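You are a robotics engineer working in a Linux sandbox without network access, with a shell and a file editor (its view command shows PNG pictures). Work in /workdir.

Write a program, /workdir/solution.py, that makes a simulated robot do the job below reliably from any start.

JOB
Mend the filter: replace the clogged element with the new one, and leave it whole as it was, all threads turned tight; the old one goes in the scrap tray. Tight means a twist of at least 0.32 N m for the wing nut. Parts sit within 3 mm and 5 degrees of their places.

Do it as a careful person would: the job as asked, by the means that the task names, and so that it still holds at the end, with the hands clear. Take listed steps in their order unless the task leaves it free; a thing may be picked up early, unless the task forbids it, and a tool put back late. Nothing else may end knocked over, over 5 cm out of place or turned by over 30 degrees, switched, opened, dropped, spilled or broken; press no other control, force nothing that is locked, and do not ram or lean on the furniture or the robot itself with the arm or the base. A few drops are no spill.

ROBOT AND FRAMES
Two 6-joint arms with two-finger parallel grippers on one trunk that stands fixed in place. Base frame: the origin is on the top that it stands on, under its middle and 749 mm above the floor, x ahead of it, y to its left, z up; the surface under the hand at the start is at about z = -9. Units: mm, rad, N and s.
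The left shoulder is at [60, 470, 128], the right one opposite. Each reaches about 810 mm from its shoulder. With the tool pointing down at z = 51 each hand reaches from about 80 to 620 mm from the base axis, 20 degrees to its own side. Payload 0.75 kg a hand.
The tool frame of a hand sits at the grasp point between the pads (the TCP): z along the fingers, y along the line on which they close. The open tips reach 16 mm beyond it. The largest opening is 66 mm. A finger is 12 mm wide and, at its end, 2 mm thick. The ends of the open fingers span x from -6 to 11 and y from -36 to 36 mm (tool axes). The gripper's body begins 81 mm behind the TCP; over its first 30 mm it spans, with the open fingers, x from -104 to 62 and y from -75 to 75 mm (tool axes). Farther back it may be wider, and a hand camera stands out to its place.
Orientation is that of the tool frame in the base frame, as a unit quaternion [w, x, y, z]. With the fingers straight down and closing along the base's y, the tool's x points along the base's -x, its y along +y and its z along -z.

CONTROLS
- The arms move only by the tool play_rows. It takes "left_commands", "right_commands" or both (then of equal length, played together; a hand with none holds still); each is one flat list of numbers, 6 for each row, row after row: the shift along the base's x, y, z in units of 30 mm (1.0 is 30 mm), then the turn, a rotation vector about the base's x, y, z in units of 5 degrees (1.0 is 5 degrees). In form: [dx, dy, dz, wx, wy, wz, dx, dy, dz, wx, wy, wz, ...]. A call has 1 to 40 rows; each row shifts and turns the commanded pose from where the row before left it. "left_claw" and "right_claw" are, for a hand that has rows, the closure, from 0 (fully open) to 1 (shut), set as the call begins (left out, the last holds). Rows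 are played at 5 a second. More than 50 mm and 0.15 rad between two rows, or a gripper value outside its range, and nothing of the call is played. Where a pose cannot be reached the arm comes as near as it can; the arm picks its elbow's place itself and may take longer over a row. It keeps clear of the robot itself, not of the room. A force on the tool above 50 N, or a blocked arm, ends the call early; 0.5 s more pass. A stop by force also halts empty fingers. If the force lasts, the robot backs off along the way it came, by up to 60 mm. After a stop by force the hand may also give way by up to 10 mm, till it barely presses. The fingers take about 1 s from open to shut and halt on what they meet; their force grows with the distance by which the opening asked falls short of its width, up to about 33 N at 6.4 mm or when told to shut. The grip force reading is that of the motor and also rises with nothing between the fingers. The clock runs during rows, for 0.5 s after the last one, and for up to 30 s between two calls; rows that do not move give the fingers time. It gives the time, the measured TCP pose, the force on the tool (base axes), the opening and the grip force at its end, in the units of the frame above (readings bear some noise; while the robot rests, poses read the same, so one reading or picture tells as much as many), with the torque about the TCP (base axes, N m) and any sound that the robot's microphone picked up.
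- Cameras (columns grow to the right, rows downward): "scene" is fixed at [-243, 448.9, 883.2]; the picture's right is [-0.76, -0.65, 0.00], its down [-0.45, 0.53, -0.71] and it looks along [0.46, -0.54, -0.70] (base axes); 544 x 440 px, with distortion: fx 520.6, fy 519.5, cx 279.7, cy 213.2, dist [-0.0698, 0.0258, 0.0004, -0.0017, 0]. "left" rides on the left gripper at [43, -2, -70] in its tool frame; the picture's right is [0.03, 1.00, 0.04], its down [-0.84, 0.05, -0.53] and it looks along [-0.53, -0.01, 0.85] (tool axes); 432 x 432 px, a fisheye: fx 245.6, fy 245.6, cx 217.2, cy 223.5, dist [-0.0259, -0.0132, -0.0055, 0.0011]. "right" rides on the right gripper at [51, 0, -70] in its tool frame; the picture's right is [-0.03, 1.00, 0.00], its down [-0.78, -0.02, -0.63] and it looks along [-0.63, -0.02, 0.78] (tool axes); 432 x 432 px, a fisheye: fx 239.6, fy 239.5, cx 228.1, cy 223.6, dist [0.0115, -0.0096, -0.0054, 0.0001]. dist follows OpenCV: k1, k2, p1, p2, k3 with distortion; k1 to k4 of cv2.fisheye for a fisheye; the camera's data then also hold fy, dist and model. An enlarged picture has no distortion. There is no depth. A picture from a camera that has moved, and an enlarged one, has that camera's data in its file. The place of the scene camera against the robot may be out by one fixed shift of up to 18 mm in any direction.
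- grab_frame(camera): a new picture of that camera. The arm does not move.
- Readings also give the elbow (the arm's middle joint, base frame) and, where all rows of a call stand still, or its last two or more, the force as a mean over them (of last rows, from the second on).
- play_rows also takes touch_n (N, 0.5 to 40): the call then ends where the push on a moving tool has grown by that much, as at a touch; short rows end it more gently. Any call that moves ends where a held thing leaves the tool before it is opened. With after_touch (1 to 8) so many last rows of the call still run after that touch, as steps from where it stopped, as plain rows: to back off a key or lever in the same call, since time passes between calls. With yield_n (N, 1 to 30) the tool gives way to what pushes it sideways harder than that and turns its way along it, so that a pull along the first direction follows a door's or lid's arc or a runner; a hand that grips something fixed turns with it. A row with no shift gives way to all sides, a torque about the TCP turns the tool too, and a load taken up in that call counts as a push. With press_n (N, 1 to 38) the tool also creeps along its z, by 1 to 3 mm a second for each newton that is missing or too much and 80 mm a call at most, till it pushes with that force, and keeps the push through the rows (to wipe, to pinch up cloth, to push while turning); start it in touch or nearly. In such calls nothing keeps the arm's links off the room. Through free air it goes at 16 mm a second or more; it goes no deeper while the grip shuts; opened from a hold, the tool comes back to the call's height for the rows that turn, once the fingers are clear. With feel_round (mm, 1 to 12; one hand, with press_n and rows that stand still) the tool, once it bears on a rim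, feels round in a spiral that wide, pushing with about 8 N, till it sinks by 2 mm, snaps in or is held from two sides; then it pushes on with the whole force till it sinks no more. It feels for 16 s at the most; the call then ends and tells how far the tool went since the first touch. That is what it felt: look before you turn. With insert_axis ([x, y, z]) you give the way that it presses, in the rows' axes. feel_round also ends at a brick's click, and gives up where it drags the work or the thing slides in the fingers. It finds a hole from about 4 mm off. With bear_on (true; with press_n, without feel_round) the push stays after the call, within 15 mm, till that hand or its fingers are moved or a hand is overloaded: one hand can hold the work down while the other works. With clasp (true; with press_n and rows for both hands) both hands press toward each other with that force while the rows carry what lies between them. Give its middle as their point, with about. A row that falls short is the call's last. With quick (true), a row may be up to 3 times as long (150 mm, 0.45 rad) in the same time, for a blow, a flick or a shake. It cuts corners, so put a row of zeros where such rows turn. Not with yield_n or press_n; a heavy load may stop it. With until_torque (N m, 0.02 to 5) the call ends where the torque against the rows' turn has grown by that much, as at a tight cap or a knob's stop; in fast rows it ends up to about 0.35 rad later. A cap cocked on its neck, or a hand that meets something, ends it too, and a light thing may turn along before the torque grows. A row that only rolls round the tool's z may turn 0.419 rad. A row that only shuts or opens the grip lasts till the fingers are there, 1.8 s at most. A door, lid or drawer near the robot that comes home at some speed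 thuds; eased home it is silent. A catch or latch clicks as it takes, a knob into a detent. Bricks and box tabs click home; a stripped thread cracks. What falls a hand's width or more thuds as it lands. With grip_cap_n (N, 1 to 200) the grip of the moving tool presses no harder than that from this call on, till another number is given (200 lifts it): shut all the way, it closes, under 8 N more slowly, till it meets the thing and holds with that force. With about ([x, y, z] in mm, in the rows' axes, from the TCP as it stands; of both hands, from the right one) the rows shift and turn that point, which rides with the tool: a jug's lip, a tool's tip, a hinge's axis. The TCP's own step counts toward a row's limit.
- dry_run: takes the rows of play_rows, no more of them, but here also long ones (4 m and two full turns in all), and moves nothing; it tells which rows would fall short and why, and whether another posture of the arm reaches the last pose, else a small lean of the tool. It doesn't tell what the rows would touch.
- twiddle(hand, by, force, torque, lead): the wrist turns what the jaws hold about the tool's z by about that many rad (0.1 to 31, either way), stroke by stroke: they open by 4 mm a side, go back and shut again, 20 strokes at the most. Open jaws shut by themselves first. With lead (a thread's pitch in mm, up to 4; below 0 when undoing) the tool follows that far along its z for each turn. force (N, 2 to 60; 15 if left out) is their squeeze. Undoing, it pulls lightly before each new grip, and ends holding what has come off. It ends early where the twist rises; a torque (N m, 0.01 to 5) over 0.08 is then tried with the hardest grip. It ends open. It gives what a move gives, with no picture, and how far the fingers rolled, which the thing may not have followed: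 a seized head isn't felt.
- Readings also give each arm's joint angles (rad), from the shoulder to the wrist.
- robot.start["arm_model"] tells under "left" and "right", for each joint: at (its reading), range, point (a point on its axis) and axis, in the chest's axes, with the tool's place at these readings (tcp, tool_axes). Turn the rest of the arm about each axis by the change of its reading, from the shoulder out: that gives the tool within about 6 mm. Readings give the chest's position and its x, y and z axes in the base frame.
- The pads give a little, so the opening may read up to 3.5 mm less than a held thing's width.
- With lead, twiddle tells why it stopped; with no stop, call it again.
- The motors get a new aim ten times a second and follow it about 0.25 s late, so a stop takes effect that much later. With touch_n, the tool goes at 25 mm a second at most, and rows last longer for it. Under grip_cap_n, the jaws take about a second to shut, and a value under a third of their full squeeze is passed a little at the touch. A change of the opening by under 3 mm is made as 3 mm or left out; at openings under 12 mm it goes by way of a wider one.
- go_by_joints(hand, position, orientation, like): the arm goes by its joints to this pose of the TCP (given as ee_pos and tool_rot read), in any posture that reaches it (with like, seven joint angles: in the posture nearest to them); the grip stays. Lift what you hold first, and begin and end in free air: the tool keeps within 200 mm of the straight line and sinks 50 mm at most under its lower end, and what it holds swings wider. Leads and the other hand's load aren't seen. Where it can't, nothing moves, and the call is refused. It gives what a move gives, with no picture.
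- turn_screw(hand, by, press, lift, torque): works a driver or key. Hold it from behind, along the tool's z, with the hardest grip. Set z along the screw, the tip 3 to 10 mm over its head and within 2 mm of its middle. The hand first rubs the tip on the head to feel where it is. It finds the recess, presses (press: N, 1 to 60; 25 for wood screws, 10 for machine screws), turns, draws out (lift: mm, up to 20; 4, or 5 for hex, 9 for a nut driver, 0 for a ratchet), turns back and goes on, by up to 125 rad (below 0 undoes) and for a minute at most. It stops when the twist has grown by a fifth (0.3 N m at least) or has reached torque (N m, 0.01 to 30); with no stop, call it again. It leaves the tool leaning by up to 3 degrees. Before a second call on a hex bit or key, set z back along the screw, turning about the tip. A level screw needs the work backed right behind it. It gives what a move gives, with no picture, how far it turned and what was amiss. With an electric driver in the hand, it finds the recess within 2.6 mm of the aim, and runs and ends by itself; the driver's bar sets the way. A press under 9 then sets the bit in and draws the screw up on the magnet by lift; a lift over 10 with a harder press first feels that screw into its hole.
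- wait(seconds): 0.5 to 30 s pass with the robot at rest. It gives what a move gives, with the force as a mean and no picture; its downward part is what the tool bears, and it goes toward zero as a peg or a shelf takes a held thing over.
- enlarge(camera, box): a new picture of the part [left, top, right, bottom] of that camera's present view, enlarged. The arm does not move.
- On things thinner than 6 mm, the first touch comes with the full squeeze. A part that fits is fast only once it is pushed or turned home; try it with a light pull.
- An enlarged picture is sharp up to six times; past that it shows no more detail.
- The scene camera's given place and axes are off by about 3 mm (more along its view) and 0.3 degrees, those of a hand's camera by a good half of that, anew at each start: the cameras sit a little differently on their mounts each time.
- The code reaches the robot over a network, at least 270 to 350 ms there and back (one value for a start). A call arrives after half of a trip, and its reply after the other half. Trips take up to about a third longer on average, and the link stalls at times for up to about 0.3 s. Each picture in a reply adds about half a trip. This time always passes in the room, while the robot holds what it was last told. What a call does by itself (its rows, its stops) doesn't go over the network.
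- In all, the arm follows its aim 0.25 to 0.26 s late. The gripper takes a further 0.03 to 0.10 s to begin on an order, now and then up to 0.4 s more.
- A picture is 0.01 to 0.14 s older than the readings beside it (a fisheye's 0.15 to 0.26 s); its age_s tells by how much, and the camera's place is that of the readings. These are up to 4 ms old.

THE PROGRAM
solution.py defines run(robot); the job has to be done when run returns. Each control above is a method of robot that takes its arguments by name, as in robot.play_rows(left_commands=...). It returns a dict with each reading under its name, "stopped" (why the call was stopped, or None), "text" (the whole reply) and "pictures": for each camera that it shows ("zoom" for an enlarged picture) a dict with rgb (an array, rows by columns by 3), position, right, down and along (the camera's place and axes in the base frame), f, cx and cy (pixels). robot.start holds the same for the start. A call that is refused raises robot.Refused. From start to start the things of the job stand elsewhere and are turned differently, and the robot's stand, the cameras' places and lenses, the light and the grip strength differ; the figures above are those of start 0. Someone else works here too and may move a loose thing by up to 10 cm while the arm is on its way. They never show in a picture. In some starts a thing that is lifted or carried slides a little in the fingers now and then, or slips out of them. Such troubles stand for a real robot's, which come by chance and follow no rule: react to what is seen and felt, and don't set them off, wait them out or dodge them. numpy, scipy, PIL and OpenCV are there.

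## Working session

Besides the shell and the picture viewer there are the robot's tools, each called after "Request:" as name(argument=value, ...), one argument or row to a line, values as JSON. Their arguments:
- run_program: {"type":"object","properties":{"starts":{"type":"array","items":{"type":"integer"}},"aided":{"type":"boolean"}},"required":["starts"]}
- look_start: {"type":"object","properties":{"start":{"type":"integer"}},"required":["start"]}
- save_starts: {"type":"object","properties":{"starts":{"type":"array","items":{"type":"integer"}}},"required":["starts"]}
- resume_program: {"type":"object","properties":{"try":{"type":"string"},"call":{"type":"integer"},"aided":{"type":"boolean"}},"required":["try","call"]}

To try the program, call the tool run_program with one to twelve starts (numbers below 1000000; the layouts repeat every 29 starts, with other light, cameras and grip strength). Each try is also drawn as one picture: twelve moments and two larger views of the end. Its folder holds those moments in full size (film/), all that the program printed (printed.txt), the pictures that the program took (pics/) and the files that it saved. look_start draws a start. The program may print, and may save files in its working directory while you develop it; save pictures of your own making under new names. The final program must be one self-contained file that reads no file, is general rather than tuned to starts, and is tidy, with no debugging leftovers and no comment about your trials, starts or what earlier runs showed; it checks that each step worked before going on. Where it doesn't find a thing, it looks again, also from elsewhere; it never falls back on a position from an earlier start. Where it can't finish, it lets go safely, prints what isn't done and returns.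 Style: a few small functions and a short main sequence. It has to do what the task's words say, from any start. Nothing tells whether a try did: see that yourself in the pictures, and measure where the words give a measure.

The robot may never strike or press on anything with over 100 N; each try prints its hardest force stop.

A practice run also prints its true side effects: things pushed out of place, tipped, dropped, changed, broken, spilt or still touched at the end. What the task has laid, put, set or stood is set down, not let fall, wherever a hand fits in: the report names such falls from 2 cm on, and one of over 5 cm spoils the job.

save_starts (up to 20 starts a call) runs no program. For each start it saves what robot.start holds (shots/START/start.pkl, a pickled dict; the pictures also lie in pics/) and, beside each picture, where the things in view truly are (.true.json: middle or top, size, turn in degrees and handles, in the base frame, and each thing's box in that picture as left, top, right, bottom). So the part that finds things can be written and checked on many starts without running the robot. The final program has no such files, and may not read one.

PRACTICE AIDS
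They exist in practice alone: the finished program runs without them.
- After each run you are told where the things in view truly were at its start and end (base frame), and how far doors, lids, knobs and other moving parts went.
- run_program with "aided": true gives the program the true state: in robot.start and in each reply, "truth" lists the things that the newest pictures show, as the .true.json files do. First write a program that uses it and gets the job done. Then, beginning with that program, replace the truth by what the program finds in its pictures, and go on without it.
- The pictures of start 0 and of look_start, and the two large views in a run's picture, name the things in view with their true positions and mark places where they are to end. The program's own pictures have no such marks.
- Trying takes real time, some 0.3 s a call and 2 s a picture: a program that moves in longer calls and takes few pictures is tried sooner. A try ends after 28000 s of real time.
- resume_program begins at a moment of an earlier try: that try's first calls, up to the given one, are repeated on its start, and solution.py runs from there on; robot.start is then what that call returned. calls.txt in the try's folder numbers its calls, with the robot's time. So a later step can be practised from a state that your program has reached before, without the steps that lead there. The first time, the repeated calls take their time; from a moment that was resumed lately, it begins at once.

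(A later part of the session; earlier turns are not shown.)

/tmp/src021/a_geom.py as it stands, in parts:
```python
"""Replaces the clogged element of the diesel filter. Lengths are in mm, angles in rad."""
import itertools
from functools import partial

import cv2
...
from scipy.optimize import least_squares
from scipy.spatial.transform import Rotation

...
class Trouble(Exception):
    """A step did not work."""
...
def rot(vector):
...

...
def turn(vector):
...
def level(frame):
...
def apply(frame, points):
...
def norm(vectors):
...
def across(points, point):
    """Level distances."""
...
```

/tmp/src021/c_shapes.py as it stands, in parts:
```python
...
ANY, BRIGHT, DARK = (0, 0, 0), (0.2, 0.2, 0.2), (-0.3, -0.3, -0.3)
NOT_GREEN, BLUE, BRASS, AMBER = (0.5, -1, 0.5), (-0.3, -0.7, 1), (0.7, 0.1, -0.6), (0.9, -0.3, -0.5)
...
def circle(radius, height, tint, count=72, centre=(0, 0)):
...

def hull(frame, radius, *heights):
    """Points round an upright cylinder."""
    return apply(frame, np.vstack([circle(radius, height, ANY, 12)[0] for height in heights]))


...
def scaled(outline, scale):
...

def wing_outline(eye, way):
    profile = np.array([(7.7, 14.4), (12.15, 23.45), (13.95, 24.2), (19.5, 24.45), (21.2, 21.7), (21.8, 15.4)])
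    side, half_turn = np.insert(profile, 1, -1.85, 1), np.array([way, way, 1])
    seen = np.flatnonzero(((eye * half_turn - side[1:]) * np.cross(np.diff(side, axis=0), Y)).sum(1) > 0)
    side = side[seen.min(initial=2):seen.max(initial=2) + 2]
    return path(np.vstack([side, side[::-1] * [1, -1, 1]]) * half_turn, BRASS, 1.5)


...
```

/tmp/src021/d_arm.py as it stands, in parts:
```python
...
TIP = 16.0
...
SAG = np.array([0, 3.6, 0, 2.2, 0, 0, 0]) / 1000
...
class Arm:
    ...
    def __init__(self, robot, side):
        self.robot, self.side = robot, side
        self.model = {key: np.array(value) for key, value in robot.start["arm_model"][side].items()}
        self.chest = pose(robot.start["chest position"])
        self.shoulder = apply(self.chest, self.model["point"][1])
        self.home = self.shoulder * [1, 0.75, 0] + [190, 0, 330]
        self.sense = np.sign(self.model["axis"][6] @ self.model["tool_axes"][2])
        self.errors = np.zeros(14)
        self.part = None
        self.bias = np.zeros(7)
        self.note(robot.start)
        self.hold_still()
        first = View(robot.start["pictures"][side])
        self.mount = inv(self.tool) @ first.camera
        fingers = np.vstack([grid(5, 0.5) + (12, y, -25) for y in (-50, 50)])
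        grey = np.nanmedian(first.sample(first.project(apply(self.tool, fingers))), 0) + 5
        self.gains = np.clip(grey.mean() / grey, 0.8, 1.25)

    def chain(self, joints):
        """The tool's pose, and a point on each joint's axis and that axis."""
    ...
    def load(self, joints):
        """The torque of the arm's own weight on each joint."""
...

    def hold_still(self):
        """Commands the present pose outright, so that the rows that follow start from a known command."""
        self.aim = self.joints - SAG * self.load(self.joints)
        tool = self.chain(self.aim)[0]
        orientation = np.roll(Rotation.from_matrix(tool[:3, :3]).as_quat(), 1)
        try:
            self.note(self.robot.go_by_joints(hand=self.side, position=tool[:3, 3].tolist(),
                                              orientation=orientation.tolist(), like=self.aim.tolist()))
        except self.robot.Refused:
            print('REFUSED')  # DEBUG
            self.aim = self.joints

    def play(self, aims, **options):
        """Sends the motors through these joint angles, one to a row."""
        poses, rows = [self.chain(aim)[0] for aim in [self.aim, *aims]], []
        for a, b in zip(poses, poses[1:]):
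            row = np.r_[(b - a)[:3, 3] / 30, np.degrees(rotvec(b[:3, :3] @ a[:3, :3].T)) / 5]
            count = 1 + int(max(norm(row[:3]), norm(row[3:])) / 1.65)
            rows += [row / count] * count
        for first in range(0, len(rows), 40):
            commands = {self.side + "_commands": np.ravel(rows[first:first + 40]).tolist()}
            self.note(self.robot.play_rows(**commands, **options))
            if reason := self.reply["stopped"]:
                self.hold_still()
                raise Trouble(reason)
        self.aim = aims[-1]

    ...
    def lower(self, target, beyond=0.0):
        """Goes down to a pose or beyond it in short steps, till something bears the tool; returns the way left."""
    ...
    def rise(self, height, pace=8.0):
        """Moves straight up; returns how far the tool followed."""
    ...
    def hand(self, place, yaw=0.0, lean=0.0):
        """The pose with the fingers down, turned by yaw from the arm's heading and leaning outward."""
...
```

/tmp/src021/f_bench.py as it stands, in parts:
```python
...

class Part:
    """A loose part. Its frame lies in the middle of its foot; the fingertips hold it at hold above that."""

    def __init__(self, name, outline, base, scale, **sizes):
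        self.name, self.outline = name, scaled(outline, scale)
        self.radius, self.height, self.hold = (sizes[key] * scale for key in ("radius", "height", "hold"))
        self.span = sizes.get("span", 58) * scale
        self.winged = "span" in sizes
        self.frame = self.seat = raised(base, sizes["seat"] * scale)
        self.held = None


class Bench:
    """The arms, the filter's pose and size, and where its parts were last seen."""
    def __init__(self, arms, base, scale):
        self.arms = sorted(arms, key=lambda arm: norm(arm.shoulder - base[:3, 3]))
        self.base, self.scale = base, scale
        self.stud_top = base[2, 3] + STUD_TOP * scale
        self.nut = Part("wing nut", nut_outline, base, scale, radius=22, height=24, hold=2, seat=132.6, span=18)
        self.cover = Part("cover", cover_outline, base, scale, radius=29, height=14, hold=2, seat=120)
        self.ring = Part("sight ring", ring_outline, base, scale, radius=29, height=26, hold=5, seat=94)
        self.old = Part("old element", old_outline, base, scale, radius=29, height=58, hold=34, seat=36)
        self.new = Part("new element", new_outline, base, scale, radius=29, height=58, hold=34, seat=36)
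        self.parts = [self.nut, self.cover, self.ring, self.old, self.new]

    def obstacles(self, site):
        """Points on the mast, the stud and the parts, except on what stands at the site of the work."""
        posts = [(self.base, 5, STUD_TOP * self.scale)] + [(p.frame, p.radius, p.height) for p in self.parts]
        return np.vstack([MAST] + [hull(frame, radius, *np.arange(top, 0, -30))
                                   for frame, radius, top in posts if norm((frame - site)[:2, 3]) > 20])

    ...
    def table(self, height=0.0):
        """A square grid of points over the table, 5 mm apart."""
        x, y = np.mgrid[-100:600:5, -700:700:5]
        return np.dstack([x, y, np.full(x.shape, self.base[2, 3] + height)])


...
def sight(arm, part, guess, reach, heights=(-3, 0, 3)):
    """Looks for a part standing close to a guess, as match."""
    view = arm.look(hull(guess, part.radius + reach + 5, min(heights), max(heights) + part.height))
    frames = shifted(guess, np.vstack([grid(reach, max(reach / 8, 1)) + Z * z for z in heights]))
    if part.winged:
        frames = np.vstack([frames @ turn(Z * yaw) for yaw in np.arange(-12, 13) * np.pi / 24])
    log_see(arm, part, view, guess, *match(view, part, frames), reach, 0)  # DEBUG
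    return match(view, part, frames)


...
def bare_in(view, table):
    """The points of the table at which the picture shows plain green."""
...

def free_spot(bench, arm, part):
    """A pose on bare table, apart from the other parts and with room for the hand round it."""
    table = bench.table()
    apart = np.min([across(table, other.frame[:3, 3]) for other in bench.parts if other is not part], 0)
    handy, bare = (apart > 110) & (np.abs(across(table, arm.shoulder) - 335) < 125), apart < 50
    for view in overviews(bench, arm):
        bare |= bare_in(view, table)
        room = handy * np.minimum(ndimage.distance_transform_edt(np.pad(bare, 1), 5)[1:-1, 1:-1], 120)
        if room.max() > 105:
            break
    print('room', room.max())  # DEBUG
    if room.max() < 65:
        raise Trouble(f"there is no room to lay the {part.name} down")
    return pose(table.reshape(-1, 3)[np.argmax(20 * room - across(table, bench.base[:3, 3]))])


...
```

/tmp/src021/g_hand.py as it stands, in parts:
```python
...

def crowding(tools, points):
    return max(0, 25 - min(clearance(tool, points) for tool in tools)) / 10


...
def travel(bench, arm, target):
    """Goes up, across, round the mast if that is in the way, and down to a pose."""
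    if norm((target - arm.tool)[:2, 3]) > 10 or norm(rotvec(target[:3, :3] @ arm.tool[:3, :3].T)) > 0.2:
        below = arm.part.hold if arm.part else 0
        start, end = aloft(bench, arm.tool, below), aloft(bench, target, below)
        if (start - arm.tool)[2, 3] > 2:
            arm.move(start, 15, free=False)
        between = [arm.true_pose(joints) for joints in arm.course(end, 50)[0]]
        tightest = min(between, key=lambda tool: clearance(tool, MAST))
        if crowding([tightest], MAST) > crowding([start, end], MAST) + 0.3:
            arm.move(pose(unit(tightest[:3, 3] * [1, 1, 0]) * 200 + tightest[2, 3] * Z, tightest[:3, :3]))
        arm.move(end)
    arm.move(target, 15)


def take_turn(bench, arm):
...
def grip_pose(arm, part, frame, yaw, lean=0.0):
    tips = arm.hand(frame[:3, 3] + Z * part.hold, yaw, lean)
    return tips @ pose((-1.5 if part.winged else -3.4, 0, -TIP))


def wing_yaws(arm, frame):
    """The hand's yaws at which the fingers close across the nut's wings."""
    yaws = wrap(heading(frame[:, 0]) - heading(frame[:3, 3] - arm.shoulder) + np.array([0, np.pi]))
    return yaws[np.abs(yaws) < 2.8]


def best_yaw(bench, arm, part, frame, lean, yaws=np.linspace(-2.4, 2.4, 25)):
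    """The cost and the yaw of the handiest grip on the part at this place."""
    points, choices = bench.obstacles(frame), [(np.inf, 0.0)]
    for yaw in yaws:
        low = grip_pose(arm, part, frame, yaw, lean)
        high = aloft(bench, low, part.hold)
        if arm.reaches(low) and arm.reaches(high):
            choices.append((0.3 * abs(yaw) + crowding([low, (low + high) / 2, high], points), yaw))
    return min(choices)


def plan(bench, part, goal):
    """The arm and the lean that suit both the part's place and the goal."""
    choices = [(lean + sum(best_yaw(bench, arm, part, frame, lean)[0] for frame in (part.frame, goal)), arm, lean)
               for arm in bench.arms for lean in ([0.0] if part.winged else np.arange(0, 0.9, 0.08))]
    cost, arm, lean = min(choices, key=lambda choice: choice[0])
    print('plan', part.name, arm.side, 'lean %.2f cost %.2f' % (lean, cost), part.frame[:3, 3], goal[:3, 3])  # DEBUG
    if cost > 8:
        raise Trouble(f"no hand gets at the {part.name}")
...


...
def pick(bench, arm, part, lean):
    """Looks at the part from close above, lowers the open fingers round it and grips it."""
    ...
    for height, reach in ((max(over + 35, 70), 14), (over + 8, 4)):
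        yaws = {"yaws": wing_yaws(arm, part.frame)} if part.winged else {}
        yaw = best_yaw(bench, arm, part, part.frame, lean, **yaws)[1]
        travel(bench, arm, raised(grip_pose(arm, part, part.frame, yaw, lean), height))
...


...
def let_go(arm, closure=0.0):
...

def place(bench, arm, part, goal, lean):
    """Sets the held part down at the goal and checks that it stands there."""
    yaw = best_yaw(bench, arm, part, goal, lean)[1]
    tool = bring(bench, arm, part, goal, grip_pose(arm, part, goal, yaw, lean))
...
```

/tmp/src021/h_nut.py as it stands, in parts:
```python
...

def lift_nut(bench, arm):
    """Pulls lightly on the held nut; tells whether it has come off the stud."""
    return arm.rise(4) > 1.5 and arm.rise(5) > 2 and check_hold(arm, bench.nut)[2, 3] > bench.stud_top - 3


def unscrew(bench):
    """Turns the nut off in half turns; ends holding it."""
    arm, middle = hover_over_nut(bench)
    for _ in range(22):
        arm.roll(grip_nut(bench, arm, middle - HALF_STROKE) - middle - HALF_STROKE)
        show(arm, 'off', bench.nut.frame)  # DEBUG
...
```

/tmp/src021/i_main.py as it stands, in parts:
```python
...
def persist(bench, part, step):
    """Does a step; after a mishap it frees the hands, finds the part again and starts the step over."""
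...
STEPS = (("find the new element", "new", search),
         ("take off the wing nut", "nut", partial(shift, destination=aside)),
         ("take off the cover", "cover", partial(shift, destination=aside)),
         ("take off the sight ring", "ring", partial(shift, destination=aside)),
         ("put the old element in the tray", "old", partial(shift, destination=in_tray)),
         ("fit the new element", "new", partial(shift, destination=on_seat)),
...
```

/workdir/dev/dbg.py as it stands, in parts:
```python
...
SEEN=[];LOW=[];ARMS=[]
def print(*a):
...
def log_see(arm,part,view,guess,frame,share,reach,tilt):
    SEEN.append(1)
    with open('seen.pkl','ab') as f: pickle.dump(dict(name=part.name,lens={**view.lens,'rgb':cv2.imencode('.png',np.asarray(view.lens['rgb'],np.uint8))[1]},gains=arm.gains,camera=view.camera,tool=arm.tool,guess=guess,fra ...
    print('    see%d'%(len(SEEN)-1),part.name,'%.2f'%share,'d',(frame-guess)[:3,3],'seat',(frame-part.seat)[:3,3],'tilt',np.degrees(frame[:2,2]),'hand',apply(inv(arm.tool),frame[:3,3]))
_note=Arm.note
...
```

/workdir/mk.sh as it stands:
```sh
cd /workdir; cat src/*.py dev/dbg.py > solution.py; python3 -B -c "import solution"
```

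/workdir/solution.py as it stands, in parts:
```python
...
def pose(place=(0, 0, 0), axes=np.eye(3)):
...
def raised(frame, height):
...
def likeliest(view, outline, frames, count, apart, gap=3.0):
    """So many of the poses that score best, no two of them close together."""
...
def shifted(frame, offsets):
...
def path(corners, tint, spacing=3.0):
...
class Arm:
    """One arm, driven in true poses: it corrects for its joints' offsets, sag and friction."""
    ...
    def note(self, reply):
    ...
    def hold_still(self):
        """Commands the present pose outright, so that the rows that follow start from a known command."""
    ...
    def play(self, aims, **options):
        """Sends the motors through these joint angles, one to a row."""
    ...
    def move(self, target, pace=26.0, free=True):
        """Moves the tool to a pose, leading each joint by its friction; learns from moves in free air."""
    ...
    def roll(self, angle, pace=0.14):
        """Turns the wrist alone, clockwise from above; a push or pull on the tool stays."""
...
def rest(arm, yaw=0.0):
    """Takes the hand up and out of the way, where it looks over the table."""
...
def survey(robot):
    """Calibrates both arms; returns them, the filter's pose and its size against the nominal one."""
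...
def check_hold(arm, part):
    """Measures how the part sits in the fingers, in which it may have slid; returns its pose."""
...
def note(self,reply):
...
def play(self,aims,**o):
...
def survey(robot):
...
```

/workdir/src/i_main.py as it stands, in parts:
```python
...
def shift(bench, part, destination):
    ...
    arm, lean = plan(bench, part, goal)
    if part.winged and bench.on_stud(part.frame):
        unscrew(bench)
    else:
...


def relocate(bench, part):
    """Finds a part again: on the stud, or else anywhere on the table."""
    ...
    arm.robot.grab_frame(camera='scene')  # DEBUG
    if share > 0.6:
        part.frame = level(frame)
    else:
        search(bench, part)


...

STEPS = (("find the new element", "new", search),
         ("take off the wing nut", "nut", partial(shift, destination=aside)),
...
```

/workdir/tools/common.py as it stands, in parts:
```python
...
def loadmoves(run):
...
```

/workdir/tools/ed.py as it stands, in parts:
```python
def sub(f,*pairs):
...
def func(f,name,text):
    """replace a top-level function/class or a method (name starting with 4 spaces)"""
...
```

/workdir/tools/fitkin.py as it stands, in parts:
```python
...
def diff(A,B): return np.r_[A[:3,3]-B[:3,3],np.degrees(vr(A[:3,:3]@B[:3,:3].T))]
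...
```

```bash
cd /workdir/tools; python3 - <<'E'
from common import *
np.set_printoptions(precision=0)
for f in sorted(glob.glob(f'/workdir/runs/021*/moves.pkl')):
    r=f.split('/')[-2];M=loadmoves(r);o=[]
    for a,b in zip(M,M[1:]):
        if b['names'][:2]==['roll','grip_nut'] and a['names'][0]=='claw':
            s=np.sign(b['q'][6]);o.append(np.r_[b['t'],s*1000*((b['aim']-b['q'])-(a['aim']-a['q']))[[4,5]],500*((b['aim']-b['q'])+(a['aim']-a['q']))[6]])
    o=np.array(o);print(r,*[c.mean(0) for c in np.array_split(o,6)])
E
```

```text
021_start12 [132.   2.  -3.   3.] [191.   0.   1.   3.] [1069.   -4.   -1.   -1.] [1153.   -2.    4.    0.] [1220.  -12.   -1.   -3.] [1300.   -8.  -13.   -5.]
021_start13 [153.   4.  -2.  -0.] [235.   5.   1.  -4.] [673.   8.   5.  -0.] [1154.    8.   -6.    2.] [1253.   10.   -8.    8.] [1385.   11.    6.    6.]
021_start14 [175.   4.   2.  -1.] [268.  12.   6.  -4.] [789.  11.   4.  -4.] [1332.   12.   -2.   -8.] [1442.   15.   -9.  -13.] [1558.   17.   -8.  -16.]
021_start15 [170.   6.   1.   1.] [270.   2.  -5.   1.] [786.   3.   1.   0.] [1322.    0.  -17.    2.] [1432.    2.  -19.    3.] [1589.   -3.  -15.   -1.]
021_start17 [150.   0.   1.   5.] [228.  -3.   5.   7.] [707.   3.   7.  -1.] [1211.    5.    8.   -2.] [1305.    3.    4.    2.] [1405.    3.    5.    2.]
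021_start18 [162.  -1.   3.   7.] [245.  -1.   2.   6.] [550.  -3.   4.   4.] [1331.    9.  -11.    5.] [1444.   12.  -19.    3.] [1607.    7.  -17.   -6.]
021_start19 [148.  -2.  -2.   3.] [231.   0.  -3.  -2.] [930.  -0.  -7. -12.] [1244.    2.  -13.  -13.] [1335.    4.   -7.  -11.] [1440.    3.  -20.   -9.]
021_start2 [137.  -6.   7.   0.] [188.  -8.  -3.   1.] [236. -12.  -4.   3.] [281. -14.  -2.   0.] [323. -10.  -3.  -4.] [368. -13.  -0.  -5.]
021_start20 [155.  -2.  -2.   1.] [238.  -4.   3.   3.] [816.  -7.  -2.  -0.] [1157.  -13.   -5.   -2.] [1236.  -14.   -0.   -5.] [1361.  -12.    6.   -9.]
021_start21 [151.   5.   3.  -0.] [230.   7.  -4.  -2.] [555.   8.   4.   1.] [1155.    7.    9.    5.] [1234.    7.    4.    5.] [1355.    3.    5.    5.]
021_start22 [167.  -3.   1.   6.] [251.  -2.  -4.  13.] [767.  -2. -14.  13.] [1307.   -2.  -28.   16.] [1398.   -2.  -24.   19.] [1499.   -2.  -32.   26.]
021_start23 [222.  -1.   1.  -5.] [440.  -1.  16.  -9.] [708.  -1.  19.  -2.] [926.  -4.  24.   4.] [1823.  -11.   37.   13.] [2254.   -4.   35.   24.]
```

```bash
cd /workdir && cat > dev/e8.py <<'E'
def run(robot):
    arm=Arm(robot,'right');rest(arm)
    def st(tag,r): print('Done',tag,r['right_ee_pos'],r['right_joint angles'],r['time'])
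    st('start',arm.reply)
    for k in range(5): r=robot.play_rows(right_commands=[.004,0,0,0,0,.004]*40)
    st('.004',r)
    for k in range(5): r=robot.play_rows(right_commands=[-.006,0,0,0,0,-.006]*40)
    st('-.006',r)
    arm.note(r);arm.hold_still();st('sync',arm.reply)
    for k in range(6):
        for j in range(3): arm.roll(-1.6);arm.roll(3.2);arm.roll(-1.6)
        st('roll',arm.reply)
    t=arm.tool;rng=np.random.default_rng(0);a=arm.aim
    for k in range(5):
        for j in range(25): arm.move(pose(rng.normal(size=3)*3)@t)
        arm.play([a+.1*np.array([1,1,0,1,1,1,1])]*3+[a]*4);st('jit',arm.reply)
E
sh mk.sh; cat dev/e8.py >> solution.py
```

```text
(no output)
```

Request:
run_program(
  starts=[22],
)

```text
start 22: the program ran to its end; ended at 525 s after 197 calls; force stops 0; side effects: none; picture: runs/024_start22/film.png
truly, at the start (base frame, mm): new element middle [222.0, -291.0, 22.0], turned -98.0 degrees; sight ring middle [251.0, -5.0, 105.0], turned -88.0 degrees; filter cover middle [251.0, -5.0, 127.0], turned -88.0 degrees; wing nut middle [251.0, -5.0, 148.0], turned -100.0 degrees; clogged element middle [251.0, -5.0, 61.0], turned -88.0 degrees; scrap tray top [317.0, 303.0, -5.0], turned -58.0 degrees; leaflet middle [531.0, -93.0, 129.0], turned -91.0 degrees; scrap tray middle [317.0, 303.0, 8.0], turned -58.0 degrees
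truly, at the end (base frame, mm): new element middle [222.0, -291.0, 22.0], turned -98.0 degrees; sight ring middle [251.0, -5.0, 105.0], turned -88.0 degrees; filter cover middle [251.0, -5.0, 127.0], turned -88.0 degrees; wing nut middle [251.0, -5.0, 148.0], turned -100.0 degrees; clogged element middle [251.0, -5.0, 61.0], turned -88.0 degrees; scrap tray top [317.0, 303.0, -5.0], turned -58.0 degrees; scrap tray middle [317.0, 303.0, 8.0], turned -58.0 degrees; leaflet middle [531.0, -93.0, 129.0], turned -91.0 degrees
Done start [249.1, -352.8, 330.3] [0.557, -0.391, 0.0, 1.614, -0.002, 1.92, 0.005] 5.2
Done .004 [265.6, -355.9, 328.0] [0.508, -0.353, 0.0, 1.592, 0.0, 1.908, -0.113] 49.6
Done -.006 [229.4, -354.7, 330.9] [0.599, -0.447, 0.0, 1.655, 0.0, 1.932, 0.079] 94.0
Done sync [229.4, -354.7, 331.0] [0.599, -0.447, 0.0, 1.655, 0.0, 1.932, 0.079] 95.1
Done roll [229.1, -355.0, 331.0] [0.6, -0.447, 0.0, 1.655, -0.003, 1.934, 0.082] 133.2
Done roll [229.4, -355.4, 330.4] [0.604, -0.445, 0.0, 1.656, -0.01, 1.936, 0.086] 171.2
Done roll [228.8, -354.6, 329.6] [0.609, -0.443, 0.0, 1.658, -0.01, 1.936, 0.08] 209.2
Done roll [229.5, -354.7, 328.9] [0.609, -0.443, 0.0, 1.66, -0.012, 1.932, 0.079] 247.2
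Done roll [230.2, -355.0, 329.6] [0.611, -0.442, 0.0, 1.656, -0.017, 1.934, 0.08] 285.1
Done roll [230.3, -354.9, 330.1] [0.62, -0.44, 0.0, 1.655, -0.026, 1.936, 0.086] 323.1
Done jit [228.2, -354.1, 326.6] [0.627, -0.443, 0.0, 1.669, -0.024, 1.932, 0.082] 363.5
Done jit [228.1, -354.1, 327.0] [0.627, -0.443, 0.0, 1.665, -0.024, 1.936, 0.084] 403.8
Done jit [228.4, -354.2, 327.4] [0.625, -0.44, 0.0, 1.663, -0.024, 1.939, 0.08] 443.9
Done jit [228.2, -354.0, 327.7] [0.627, -0.44, 0.0, 1.662, -0.024, 1.939, 0.087] 484.5
Done jit [228.7, -354.1, 328.0] [0.627, -0.438, 0.0, 1.66, -0.026, 1.939, 0.08] 525.0
```

```bash
cd /workdir && cat > /tmp/e6.py <<'E'
import sys;sys.path.insert(0,'/workdir/tools')
from ed import *
sub('src/d_arm.py','''        for first in range(0, len(rows), 40):''','''        rows = np.diff(np.cumsum(rows, 0).round(3), axis=0, prepend=0)
        for first in range(0, len(rows), 40):''','"""Sends the motors through these joint angles, one to a row."""','"""Sends the motors through these joint angles, in rows that are rounded so that no error adds up."""')
func('src/h_nut.py','lift_nut','''
def lift_nut(bench, arm):
    """Pulls lightly on the held nut; tells whether it has come off the stud."""
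    start = arm.tool
    for height in (4, 6.5, 9, 12):
        arm.move(raised(start, height), 8, free=False)
        if arm.push < -7.5 and (arm.tool - start)[2, 3] < height / 3:
            return False
    return check_hold(arm, bench.nut)[2, 3] > bench.stud_top - 3
''')
E
python3 /tmp/e6.py; sed -i '/\.004\|\.006/d; /t=arm.tool;rng/,$d' dev/e8.py; sh mk.sh; cat dev/e8.py >> solution.py
```

```text
(no output)
```

Request:
run_program(
  starts=[22],
)

```text
start 22: the program crashed; ended at 5 s after 2 calls; force stops 0; side effects: none; picture: runs/025_start22/film.png
truly, at the start (base frame, mm): new element middle [222.0, -291.0, 22.0], turned -98.0 degrees; sight ring middle [251.0, -5.0, 105.0], turned -88.0 degrees; filter cover middle [251.0, -5.0, 127.0], turned -88.0 degrees; wing nut middle [251.0, -5.0, 148.0], turned -100.0 degrees; clogged element middle [251.0, -5.0, 61.0], turned -88.0 degrees; scrap tray top [317.0, 303.0, -5.0], turned -58.0 degrees; leaflet middle [531.0, -93.0, 129.0], turned -91.0 degrees; scrap tray middle [317.0, 303.0, 8.0], turned -58.0 degrees
truly, at the end (base frame, mm): new element middle [222.0, -291.0, 22.0], turned -98.0 degrees; sight ring middle [251.0, -5.0, 105.0], turned -88.0 degrees; filter cover middle [251.0, -5.0, 127.0], turned -88.0 degrees; wing nut middle [251.0, -5.0, 148.0], turned -100.0 degrees; clogged element middle [251.0, -5.0, 61.0], turned -88.0 degrees; scrap tray top [317.0, 303.0, -5.0], turned -58.0 degrees; scrap tray middle [317.0, 303.0, 8.0], turned -58.0 degrees; leaflet middle [531.0, -93.0, 129.0], turned -91.0 degrees
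Done start [249.2, -353.4, 330.4] [0.553, -0.391, 0.0, 1.614, -0.002, 1.922, 0.003] 5.2
Traceback (most recent call last):
  File "solution.py", line 1165, in run
    arm.note(r);arm.hold_still();st('sync',arm.reply)
             ^
NameError: name 'r' is not defined
```

```bash
cd /workdir && sed -i 's/arm.note(r);//' dev/e8.py; sh mk.sh; cat dev/e8.py >> solution.py
```

```text
(no output)
```

Request:
run_program(
  starts=[22],
)

```text
start 22: the program ran to its end; ended at 235 s after 57 calls; force stops 0; side effects: none; picture: runs/026_start22/film.png
truly, at the start (base frame, mm): new element middle [222.0, -291.0, 22.0], turned -98.0 degrees; sight ring middle [251.0, -5.0, 105.0], turned -88.0 degrees; filter cover middle [251.0, -5.0, 127.0], turned -88.0 degrees; wing nut middle [251.0, -5.0, 148.0], turned -100.0 degrees; clogged element middle [251.0, -5.0, 61.0], turned -88.0 degrees; scrap tray top [317.0, 303.0, -5.0], turned -58.0 degrees; leaflet middle [531.0, -93.0, 129.0], turned -91.0 degrees; scrap tray middle [317.0, 303.0, 8.0], turned -58.0 degrees
truly, at the end (base frame, mm): new element middle [222.0, -291.0, 22.0], turned -98.0 degrees; sight ring middle [251.0, -5.0, 105.0], turned -88.0 degrees; filter cover middle [251.0, -5.0, 127.0], turned -88.0 degrees; wing nut middle [251.0, -5.0, 148.0], turned -100.0 degrees; clogged element middle [251.0, -5.0, 61.0], turned -88.0 degrees; scrap tray top [317.0, 303.0, -5.0], turned -58.0 degrees; scrap tray middle [317.0, 303.0, 8.0], turned -58.0 degrees; leaflet middle [531.0, -93.0, 129.0], turned -91.0 degrees
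Done start [249.2, -353.4, 330.4] [0.553, -0.391, 0.0, 1.614, -0.002, 1.922, 0.003] 5.2
Done sync [249.2, -353.4, 330.5] [0.553, -0.391, 0.0, 1.614, -0.002, 1.922, 0.003] 6.3
Done roll [248.7, -353.7, 330.4] [0.552, -0.391, 0.0, 1.614, 0.002, 1.923, 0.002] 44.4
Done roll [249.3, -353.0, 330.3] [0.552, -0.391, 0.0, 1.614, 0.002, 1.92, 0.007] 82.4
Done roll [248.5, -353.9, 330.2] [0.552, -0.391, 0.0, 1.616, 0.0, 1.925, 0.007] 120.6
Done roll [248.0, -354.0, 330.4] [0.548, -0.393, 0.0, 1.616, 0.007, 1.927, 0.005] 158.5
Done roll [247.4, -353.9, 330.0] [0.545, -0.393, 0.0, 1.618, 0.009, 1.927, 0.005] 196.5
Done roll [248.0, -354.1, 329.8] [0.543, -0.391, 0.0, 1.618, 0.012, 1.927, 0.007] 234.6
```

```bash
cd /workdir && cat > /tmp/e7.py <<'E'
import sys;sys.path.insert(0,'/workdir/tools')
from ed import *
func('src/d_arm.py','    hold_still','''
    def hold_still(self):
        """Commands the present pose outright, so that the rows that follow start from a known command."""
        aim = self.joints - SAG * self.load(self.joints)
        tool = self.chain(aim)[0]
        orientation = np.roll(Rotation.from_matrix(tool[:3, :3]).as_quat(), 1)
        with contextlib.suppress(self.robot.Refused):
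            self.note(self.robot.go_by_joints(hand=self.side, position=tool[:3, 3].tolist(),
                                              orientation=orientation.tolist(), like=aim.tolist()))
            self.aim = aim
        self.aim is aim or print('REFUSED')  # DEBUG
''')
sub('src/d_arm.py','''        self.note(robot.start)
''','''        self.note(robot.start)
        self.aim = self.joints
''','''                self.hold_still()
                raise''','''                self.aim = self.joints
                self.hold_still()
                raise''',
'''        rows = np.diff(np.cumsum(rows, 0).round(3), axis=0, prepend=0)
''','','"""Sends the motors through these joint angles, in rows that are rounded so that no error adds up."""','"""Sends the motors through these joint angles, one to a row."""')
sub('src/a_geom.py','import itertools\nfrom functools import partial\n','import contextlib\nimport itertools\nfrom functools import partial\n','from scipy.spatial.transform','from scipy.spatial import ConvexHull\nfrom scipy.spatial.transform')
sub('src/g_hand.py','''        arm.move(end)
''','''        arm.move(end)
        if arm.part is None:
            arm.hold_still()
''','-1.5 if part.winged else -3.4','-min(part.span / 12, 3.4)',
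'''{"yaws": wing_yaws(arm, part.frame)} if part.winged else {}''','''{} if part.round else {"yaws": yaws_along(arm, part.frame)}''',
'def wing_yaws(','def yaws_along(','''"""The hand's yaws at which the fingers close across the nut's wings."""''','''"""The hand's yaws at which the fingers close along the frame's y axis."""''',
'[0.0] if part.winged else','[0.0] if part is bench.nut else')
sub('src/h_nut.py','wing_yaws(','yaws_along(')
sub('src/i_main.py','if part.winged and','if part is bench.nut and','''    if share > 0.6:
        part.frame = level(frame)
    else:
        search(bench, part)''','''    if share > 0.6:
        part.frame = level(frame)
    else:
        find_upright(bench, part)''','"new", search)','"new", find_upright)',
'''def relocate(''','''def tip_over(bench, part):
    """Sets a toppled part down where there is room, end for end, then rolls it on by a quarter turn."""
    arm, lean = plan(bench, part, part.frame)
    spot = free_spot(bench, arm, part, nearest=390, space=180)
    pick(bench, arm, part, lean)
    place(bench, arm, part, spot, lean, yaws=[2.75])
    pick(bench, arm, part, 0.9)
    tool = arm.hand(spot[:3, 3], 2.75, -0.7) @ pose(-TIP * Z)
    travel(bench, arm, raised(tool, 60))
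    print('tipped', arm.lower(tool))  # DEBUG
    let_go(arm)
    arm.rise(70)


def find_upright(bench, part):
    """Finds a part on the table and stands it up if it has toppled."""
    for _ in range(5):
        found = search(bench, part)
        part.frame = found.frame
        if found is part:
            return
        tip_over(bench, found)
    raise Trouble(f"the {part.name} does not stand upright")


def relocate(''')
sub('src/g_hand.py','def place(bench, arm, part, goal, lean):','def place(bench, arm, part, goal, lean, yaws=YAWS):','best_yaw(bench, arm, part, goal, lean)[1]','best_yaw(bench, arm, part, goal, lean, yaws)[1]',
'yaws=np.linspace(-2.4, 2.4, 25)','yaws=YAWS','def crowding(','YAWS = np.linspace(-2.4, 2.4, 25)\n\n\ndef crowding(',
'''{} if part.round else {"yaws": yaws_along(arm, part.frame)}''','YAWS if part.round else yaws_along(arm, part.frame)','lean, **yaws)','lean, yaws)')
sub('src/c_shapes.py','''    profile = np.array([(7.7, 14.4), (12.15, 23.45), (13.95, 24.2), (19.5, 24.45), (21.2, 21.7), (21.8, 15.4)])
    side, half_turn = np.insert(profile, 1, -1.85, 1)''','''    side, half_turn = np.insert(WING[:-1], 1, -1.85, 1)''',
'''def wing_outline(''','''WING = np.array([(7.7, 14.4), (12.15, 23.45), (13.95, 24.2), (19.5, 24.45), (21.2, 21.7), (21.8, 15.4), (10, 3)])


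def wing_outline(''')
open('/workdir/src/c_shapes.py','a').write('''

def solid_outline(eye, pieces, tint):
    """The outline of convex pieces, each given by its corners."""
    def shadow(points):
        return (points - eye) / (points - eye)[:, 2:]

    hulls = [ConvexHull(shadow(piece)[:, :2]) for piece in pieces]
    edge = np.hstack([path(piece[[*h.vertices, h.vertices[0]]], tint, 2) for piece, h in zip(pieces, hulls)])
    return edge[:, np.all([(shadow(edge[0]) @ h.equations.T).max(1) > -1e-6 for h in hulls], 0)]


def nut_pieces():
    """The hub and the wings, which here lie along y."""
    wings = [np.array([(x, way * y, z) for y, z in WING for x in (-1.85, 1.85)]) for way in (-1, 1)]
    return [np.vstack([hull(pose(), 9.5, 0, 2), hull(pose(), 7.3, 13.4)]), *wings]
''')
sub('src/c_shapes.py','circle(radius, height, ANY, 12)[0] for','circle(radius, height, ANY, count)[0] for','def hull(frame, radius, *heights):','def hull(frame, radius, *heights, count=12):',
'hull(pose(), 9.5, 0, 2), hull(pose(), 7.3, 13.4)','hull(pose(), 9.5, 0, 2, count=24), hull(pose(), 7.3, 13.4, count=24)')
func('src/f_bench.py','Part','''
class Part:
    """A loose part as it rests. Its frame is level and lies under its middle.

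    sizes: its radius and height, the height at which the fingertips hold it, and its width between them.
    """

    def __init__(self, name, outline, tint, sizes, scale, is_round=True):
        self.name, self.outline, self.tint, self.round = name, scaled(outline, scale), tint, is_round
        self.radius, self.height, self.hold, self.span = np.multiply(sizes, scale)
        self.frame = self.seat = self.held = None
''')
s=open('/workdir/src/f_bench.py').read();a=s.index('        self.nut = Part');b=s.index('    def obstacles')
open('/workdir/src/f_bench.py','w').write(s[:a]+'''        self.nut = Part("wing nut", nut_outline, BRASS, (22, 24, 2, 18), scale, False)
        self.cover = Part("cover", cover_outline, BLUE, (29, 14, 2, 58), scale)
        self.ring = Part("sight ring", ring_outline, AMBER, (29, 26, 5, 58), scale)
        self.old = Part("old element", old_outline, NOT_GREEN, (29, 58, 34, 58), scale)
        self.new = Part("new element", new_outline, NOT_GREEN, (29, 58, 34, 58), scale)
        self.parts = [self.nut, self.cover, self.ring, self.old, self.new]
        for part, height in zip(self.parts, (132.6, 120, 94, 36, 36)):
            part.frame = part.seat = raised(base, height * scale)

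    def toppled(self, part):
        """The part as it would lie on its side or on its head."""
        def lying(pieces, angle, sizes):
            middle = pose(Z * sizes[1] / 2, rot(Y * angle)) @ pose(-Z * length / 2)
            outline = partial(solid_outline, pieces=[apply(middle, piece) for piece in pieces], tint=part.tint)
            return Part(part.name, outline, part.tint, sizes, self.scale, angle == np.pi)

        length = part.height / self.scale
        if part is self.nut:
            return [lying(nut_pieces(), angle, (22, 15, 4, 43)) for angle in (1.75, -1.75)]
        wall = [hull(pose(), 29, 0, 8.9 if part is self.cover else length, count=48)]
        return [lying(wall, np.pi / 2, (32, 58, 25, 58)), lying(wall, np.pi, (29, length, length / 2 - 2, 58))]

'''+s[b:])
sub('src/f_bench.py','    if part.winged:','    if not part.round:')
func('src/f_bench.py','search','''
def candidates(bench, part, view):
    """The places on or beside bare table at which the picture shows a patch most like the part."""
    table = bench.table()
    near = (across(table, view.camera[:3, 3]) < 400) & (ndimage.uniform_filter(bare_in(view, table) * 1.0, 25) > 0.2)
    patch = circle(0.8 * part.radius, part.height / 2, part.tint, 36)
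    return likeliest(view, lambda eye: patch, shifted(pose(), table[near]), 3, 50, 0.7 * part.radius)


def search(bench, part):
    """Looks over the table till the part is seen from two heights; returns it as it stands or lies there."""
    for arm in sorted(bench.arms, key=lambda arm: norm(arm.shoulder - part.frame[:3, 3] + 100 * Y)):
        for view in overviews(bench, arm):
            for guess, way in itertools.product(candidates(bench, part, view), [part, *bench.toppled(part)]):
                frame, share = sight(arm, way, guess, 16, [0])
                print('search', part.name, frame[:3, 3], (frame - guess)[:3, 3], share)  # DEBUG
                if share > 0.7:
                    arm.move(raised(arm.tool, arm.home[2] + 60 - arm.tool[2, 3]))
                    if sight(arm, way, level(frame), 6)[1] > 0.7:
                        way.frame = level(frame)
                        return way
    raise Trouble(f"the {part.name} was not found")
''')
sub('src/f_bench.py','def free_spot(bench, arm, part):','def free_spot(bench, arm, part, nearest=210, space=110):',
'if other is not part], 0)','if other.name != part.name], 0)',
'''    handy, bare = (apart > 110) & (np.abs(across(table, arm.shoulder) - 335) < 125), apart < 50
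''','''    away = across(table, arm.shoulder)
    handy, bare = (apart > space) & (away > nearest) & (away < 460), apart < 50
    bare |= across(table, part.frame[:3, 3]) < 50
''','-700:700:5','-850:850:5')
sub('dev/dbg.py',"seat=part.seat,scale=part.height/{'w':24,'c':14,'s':26,'o':58,'n':58}[part.name[0]])","seat=seat,scale=BENCH[0].scale,way=way,base=BENCH[0].base)",
"    SEEN.append(1)\n","    SEEN.append(1);seat=BENCH[0].base if part.seat is None else part.seat;way=getattr(part,'way',0)\n","(frame-part.seat)","(frame-seat)",",part.name,'%.2f'%share",",part.name+'~'*way,'%.2f'%share")
open('/workdir/dev/dbg.py','a').write('''BENCH=[];_binit=Bench.__init__;_top=Bench.toppled
def binit(self,*a):
    _binit(self,*a);BENCH.append(self)
def toppled(self,part):
    ways=_top(self,part)
    for k,w in enumerate(ways): w.way=k+1
    return ways
Bench.__init__=binit;Bench.toppled=toppled
_overviews=overviews
def overviews(bench,arm):
    for view in _overviews(bench,arm):
        with open('views.pkl','ab') as f: pickle.dump(dict(lens={**view.lens,'rgb':cv2.imencode('.png',np.asarray(view.lens['rgb'],np.uint8))[1]},gains=arm.gains,camera=view.camera,base=bench.base,scale=bench.scale,t=arm.reply['time'],side=arm.side,frames={p.name:p.frame for p in bench.parts}),f)
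        yield view
''')
E
python3 /tmp/e7.py; cat > dev/e9.py <<'E'
def run(robot):
    bench=Bench(*survey(robot));arm=bench.arms[0]
    T={t['name']:t for t in robot.start['truth']};bench.new.frame=raised(pose(np.subtract(T['new element']['centre'],T['clogged element']['centre'])*[1,1,0])@bench.base,0)
    def study(part):
        arm_,lean=plan(bench,part,part.frame)
        spot=free_spot(bench,arm,part,390,180);ways=bench.toppled(part);now=part
        for k in range(4 if part.round else 1):
            pick(bench,arm,now,0);place(bench,arm,now,spot,0,yaws=[2.75 if part.round else 1.57])
            if not part.round: now=Part(part.name,nut_outline,BRASS,(22,24,12,43),bench.scale);now.frame=part.frame
            pick(bench,arm,now,.9)
            tool=arm.hand(spot[:3,3],2.75,-.7)@pose(-TIP*Z);travel(bench,arm,raised(tool,60));print('tipped',arm.lower(tool));robot.grab_frame(camera='scene');let_go(arm);arm.rise(70)
            part.frame=spot;next(overviews(bench,arm))
            print('TRUTH',part.name,k,[(t['name'],t['centre'],t['tilt']) for t in robot.grab_frame(camera=arm.side)['truth'] if t.get('tilt',0)>3])
            for w in [part,*ways]: sight(arm,w,spot,20,[0])
            travel(bench,arm,arm.hand(spot[:3,3]+Z*130))
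            R=[(w,*sight(arm,w,spot,24,[0])) for w in [part,*ways]];now,fr,_=R[(1,2,1,0)[k]];now.frame=level(fr)
    for _,name,step in STEPS[1:4]: persist(bench,getattr(bench,name),step)
    for part in (bench.new,bench.ring,bench.cover,bench.nut):
        was=part.frame
        try:
            study(part)
            if part.round: pick(bench,arm,part,0);place(bench,arm,part,was,0)
        except Trouble as t: print('Mishap',t);let_go(arm);arm.rise(80)
E
sh mk.sh; cat dev/e9.py >> solution.py
```

```text
(no output)
```

Request:
run_program(
  starts=[5,9,18],
  aided=true,
)

```text
start 5: the program ran to its end; ended at 2490 s after 1233 calls; force stops 0; side effects: none; picture: runs/027_start5/film.png
truly, at the start (base frame, mm): new element middle [191.0, -138.0, 26.0], turned -136.0 degrees; sight ring middle [262.0, 0.0, 104.0], turned -95.0 degrees; filter cover middle [262.0, 0.0, 124.0], turned -95.0 degrees; wing nut middle [262.0, 0.0, 144.0], turned 165.0 degrees; clogged element middle [262.0, 0.0, 62.0], turned -95.0 degrees; scrap tray top [190.0, 220.0, 1.0], turned -114.0 degrees; scrap tray middle [190.0, 220.0, 14.0], turned -114.0 degrees; leaflet middle [506.0, 7.0, 122.0], turned -81.0 degrees
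truly, at the end (base frame, mm): new element middle [191.0, -138.0, 26.0], turned -136.0 degrees; sight ring middle [304.0, 588.0, 10.0], turned -12.0 degrees; filter cover middle [401.0, 535.0, 4.0], turned -16.0 degrees; wing nut middle [426.0, 325.0, 4.0], turned -133.0 degrees; clogged element middle [262.0, 0.0, 62.0], turned -95.0 degrees; scrap tray top [190.0, 220.0, 1.0], turned -114.0 degrees; scrap tray middle [190.0, 220.0, 14.0], turned -114.0 degrees; leaflet middle [506.0, 7.0, 122.0], turned -81.0 degrees; diesel filter box middle [674.0, 520.0, 33.0], turned -146.0 degrees; diesel filter box middle [679.0, 647.0, 33.0], turned -98.0 degrees
Mishap the left arm does not reach [ 191. -140.  182.]

start 9: the program ran to its end; ended at 1459 s after 678 calls; force stops 0; side effects: none; picture: runs/027_start9/film.png
truly, at the start (base frame, mm): new element middle [122.0, -169.0, 25.0], turned 65.0 degrees; sight ring middle [295.0, -73.0, 109.0], turned -88.0 degrees; filter cover middle [295.0, -73.0, 131.0], turned -88.0 degrees; wing nut middle [295.0, -73.0, 154.0], turned 26.0 degrees; clogged element middle [295.0, -73.0, 64.0], turned -88.0 degrees; scrap tray top [178.0, 194.0, -3.0], turned -75.0 degrees; leaflet middle [603.0, -100.0, 136.0], turned -88.0 degrees; diesel filter box middle [620.0, 469.0, 29.0], turned -130.0 degrees; diesel filter box middle [606.0, 582.0, 29.0], turned -95.0 degrees; scrap tray middle [178.0, 194.0, 10.0], turned -75.0 degrees
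truly, at the end (base frame, mm): new element middle [435.0, -606.0, 24.0], turned 52.0 degrees; sight ring middle [323.0, -451.0, 8.0], turned -131.0 degrees; filter cover middle [286.0, -347.0, 1.0], turned -119.0 degrees; wing nut middle [416.0, -209.0, 1.0], turned -74.0 degrees; clogged element middle [295.0, -73.0, 64.0], turned -88.0 degrees; scrap tray top [178.0, 194.0, -3.0], turned -75.0 degrees; leaflet middle [603.0, -100.0, 136.0], turned -88.0 degrees; scrap tray middle [178.0, 194.0, 10.0], turned -75.0 degrees
Mishap the new element is not where it was expected
Mishap the fingers did not get round the sight ring
Mishap the fingers did not get round the cover

start 18: the program ran to its end; ended at 1695 s after 760 calls; force stops 1, the hardest at 57 N; side effects: us element new was dropped, not set down; picture: runs/027_start18/film.png
truly, at the start (base frame, mm): new element middle [175.0, -47.0, 22.0], turned 113.0 degrees; sight ring middle [299.0, -42.0, 94.0], turned -86.0 degrees; filter cover middle [299.0, -42.0, 113.0], turned -86.0 degrees; wing nut middle [299.0, -42.0, 131.0], turned -86.0 degrees; clogged element middle [299.0, -42.0, 55.0], turned -86.0 degrees; scrap tray top [233.0, 169.0, -1.0], turned -113.0 degrees; scrap tray middle [233.0, 169.0, 11.0], turned -113.0 degrees; leaflet middle [532.0, -123.0, 122.0], turned -67.0 degrees
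truly, at the end (base frame, mm): 
Mishap stopped in row 13 (right hand): the held thing left the tool; the commanded pose is now the measured one
Mishap the fingers did not get round the sight ring
Mishap the cover is not where it was expected
Mishap stopped in row 3 (right hand): the force on the tool passed its limit at 57 N (the readings are from after the stop); the commanded pose is now the measured one
```

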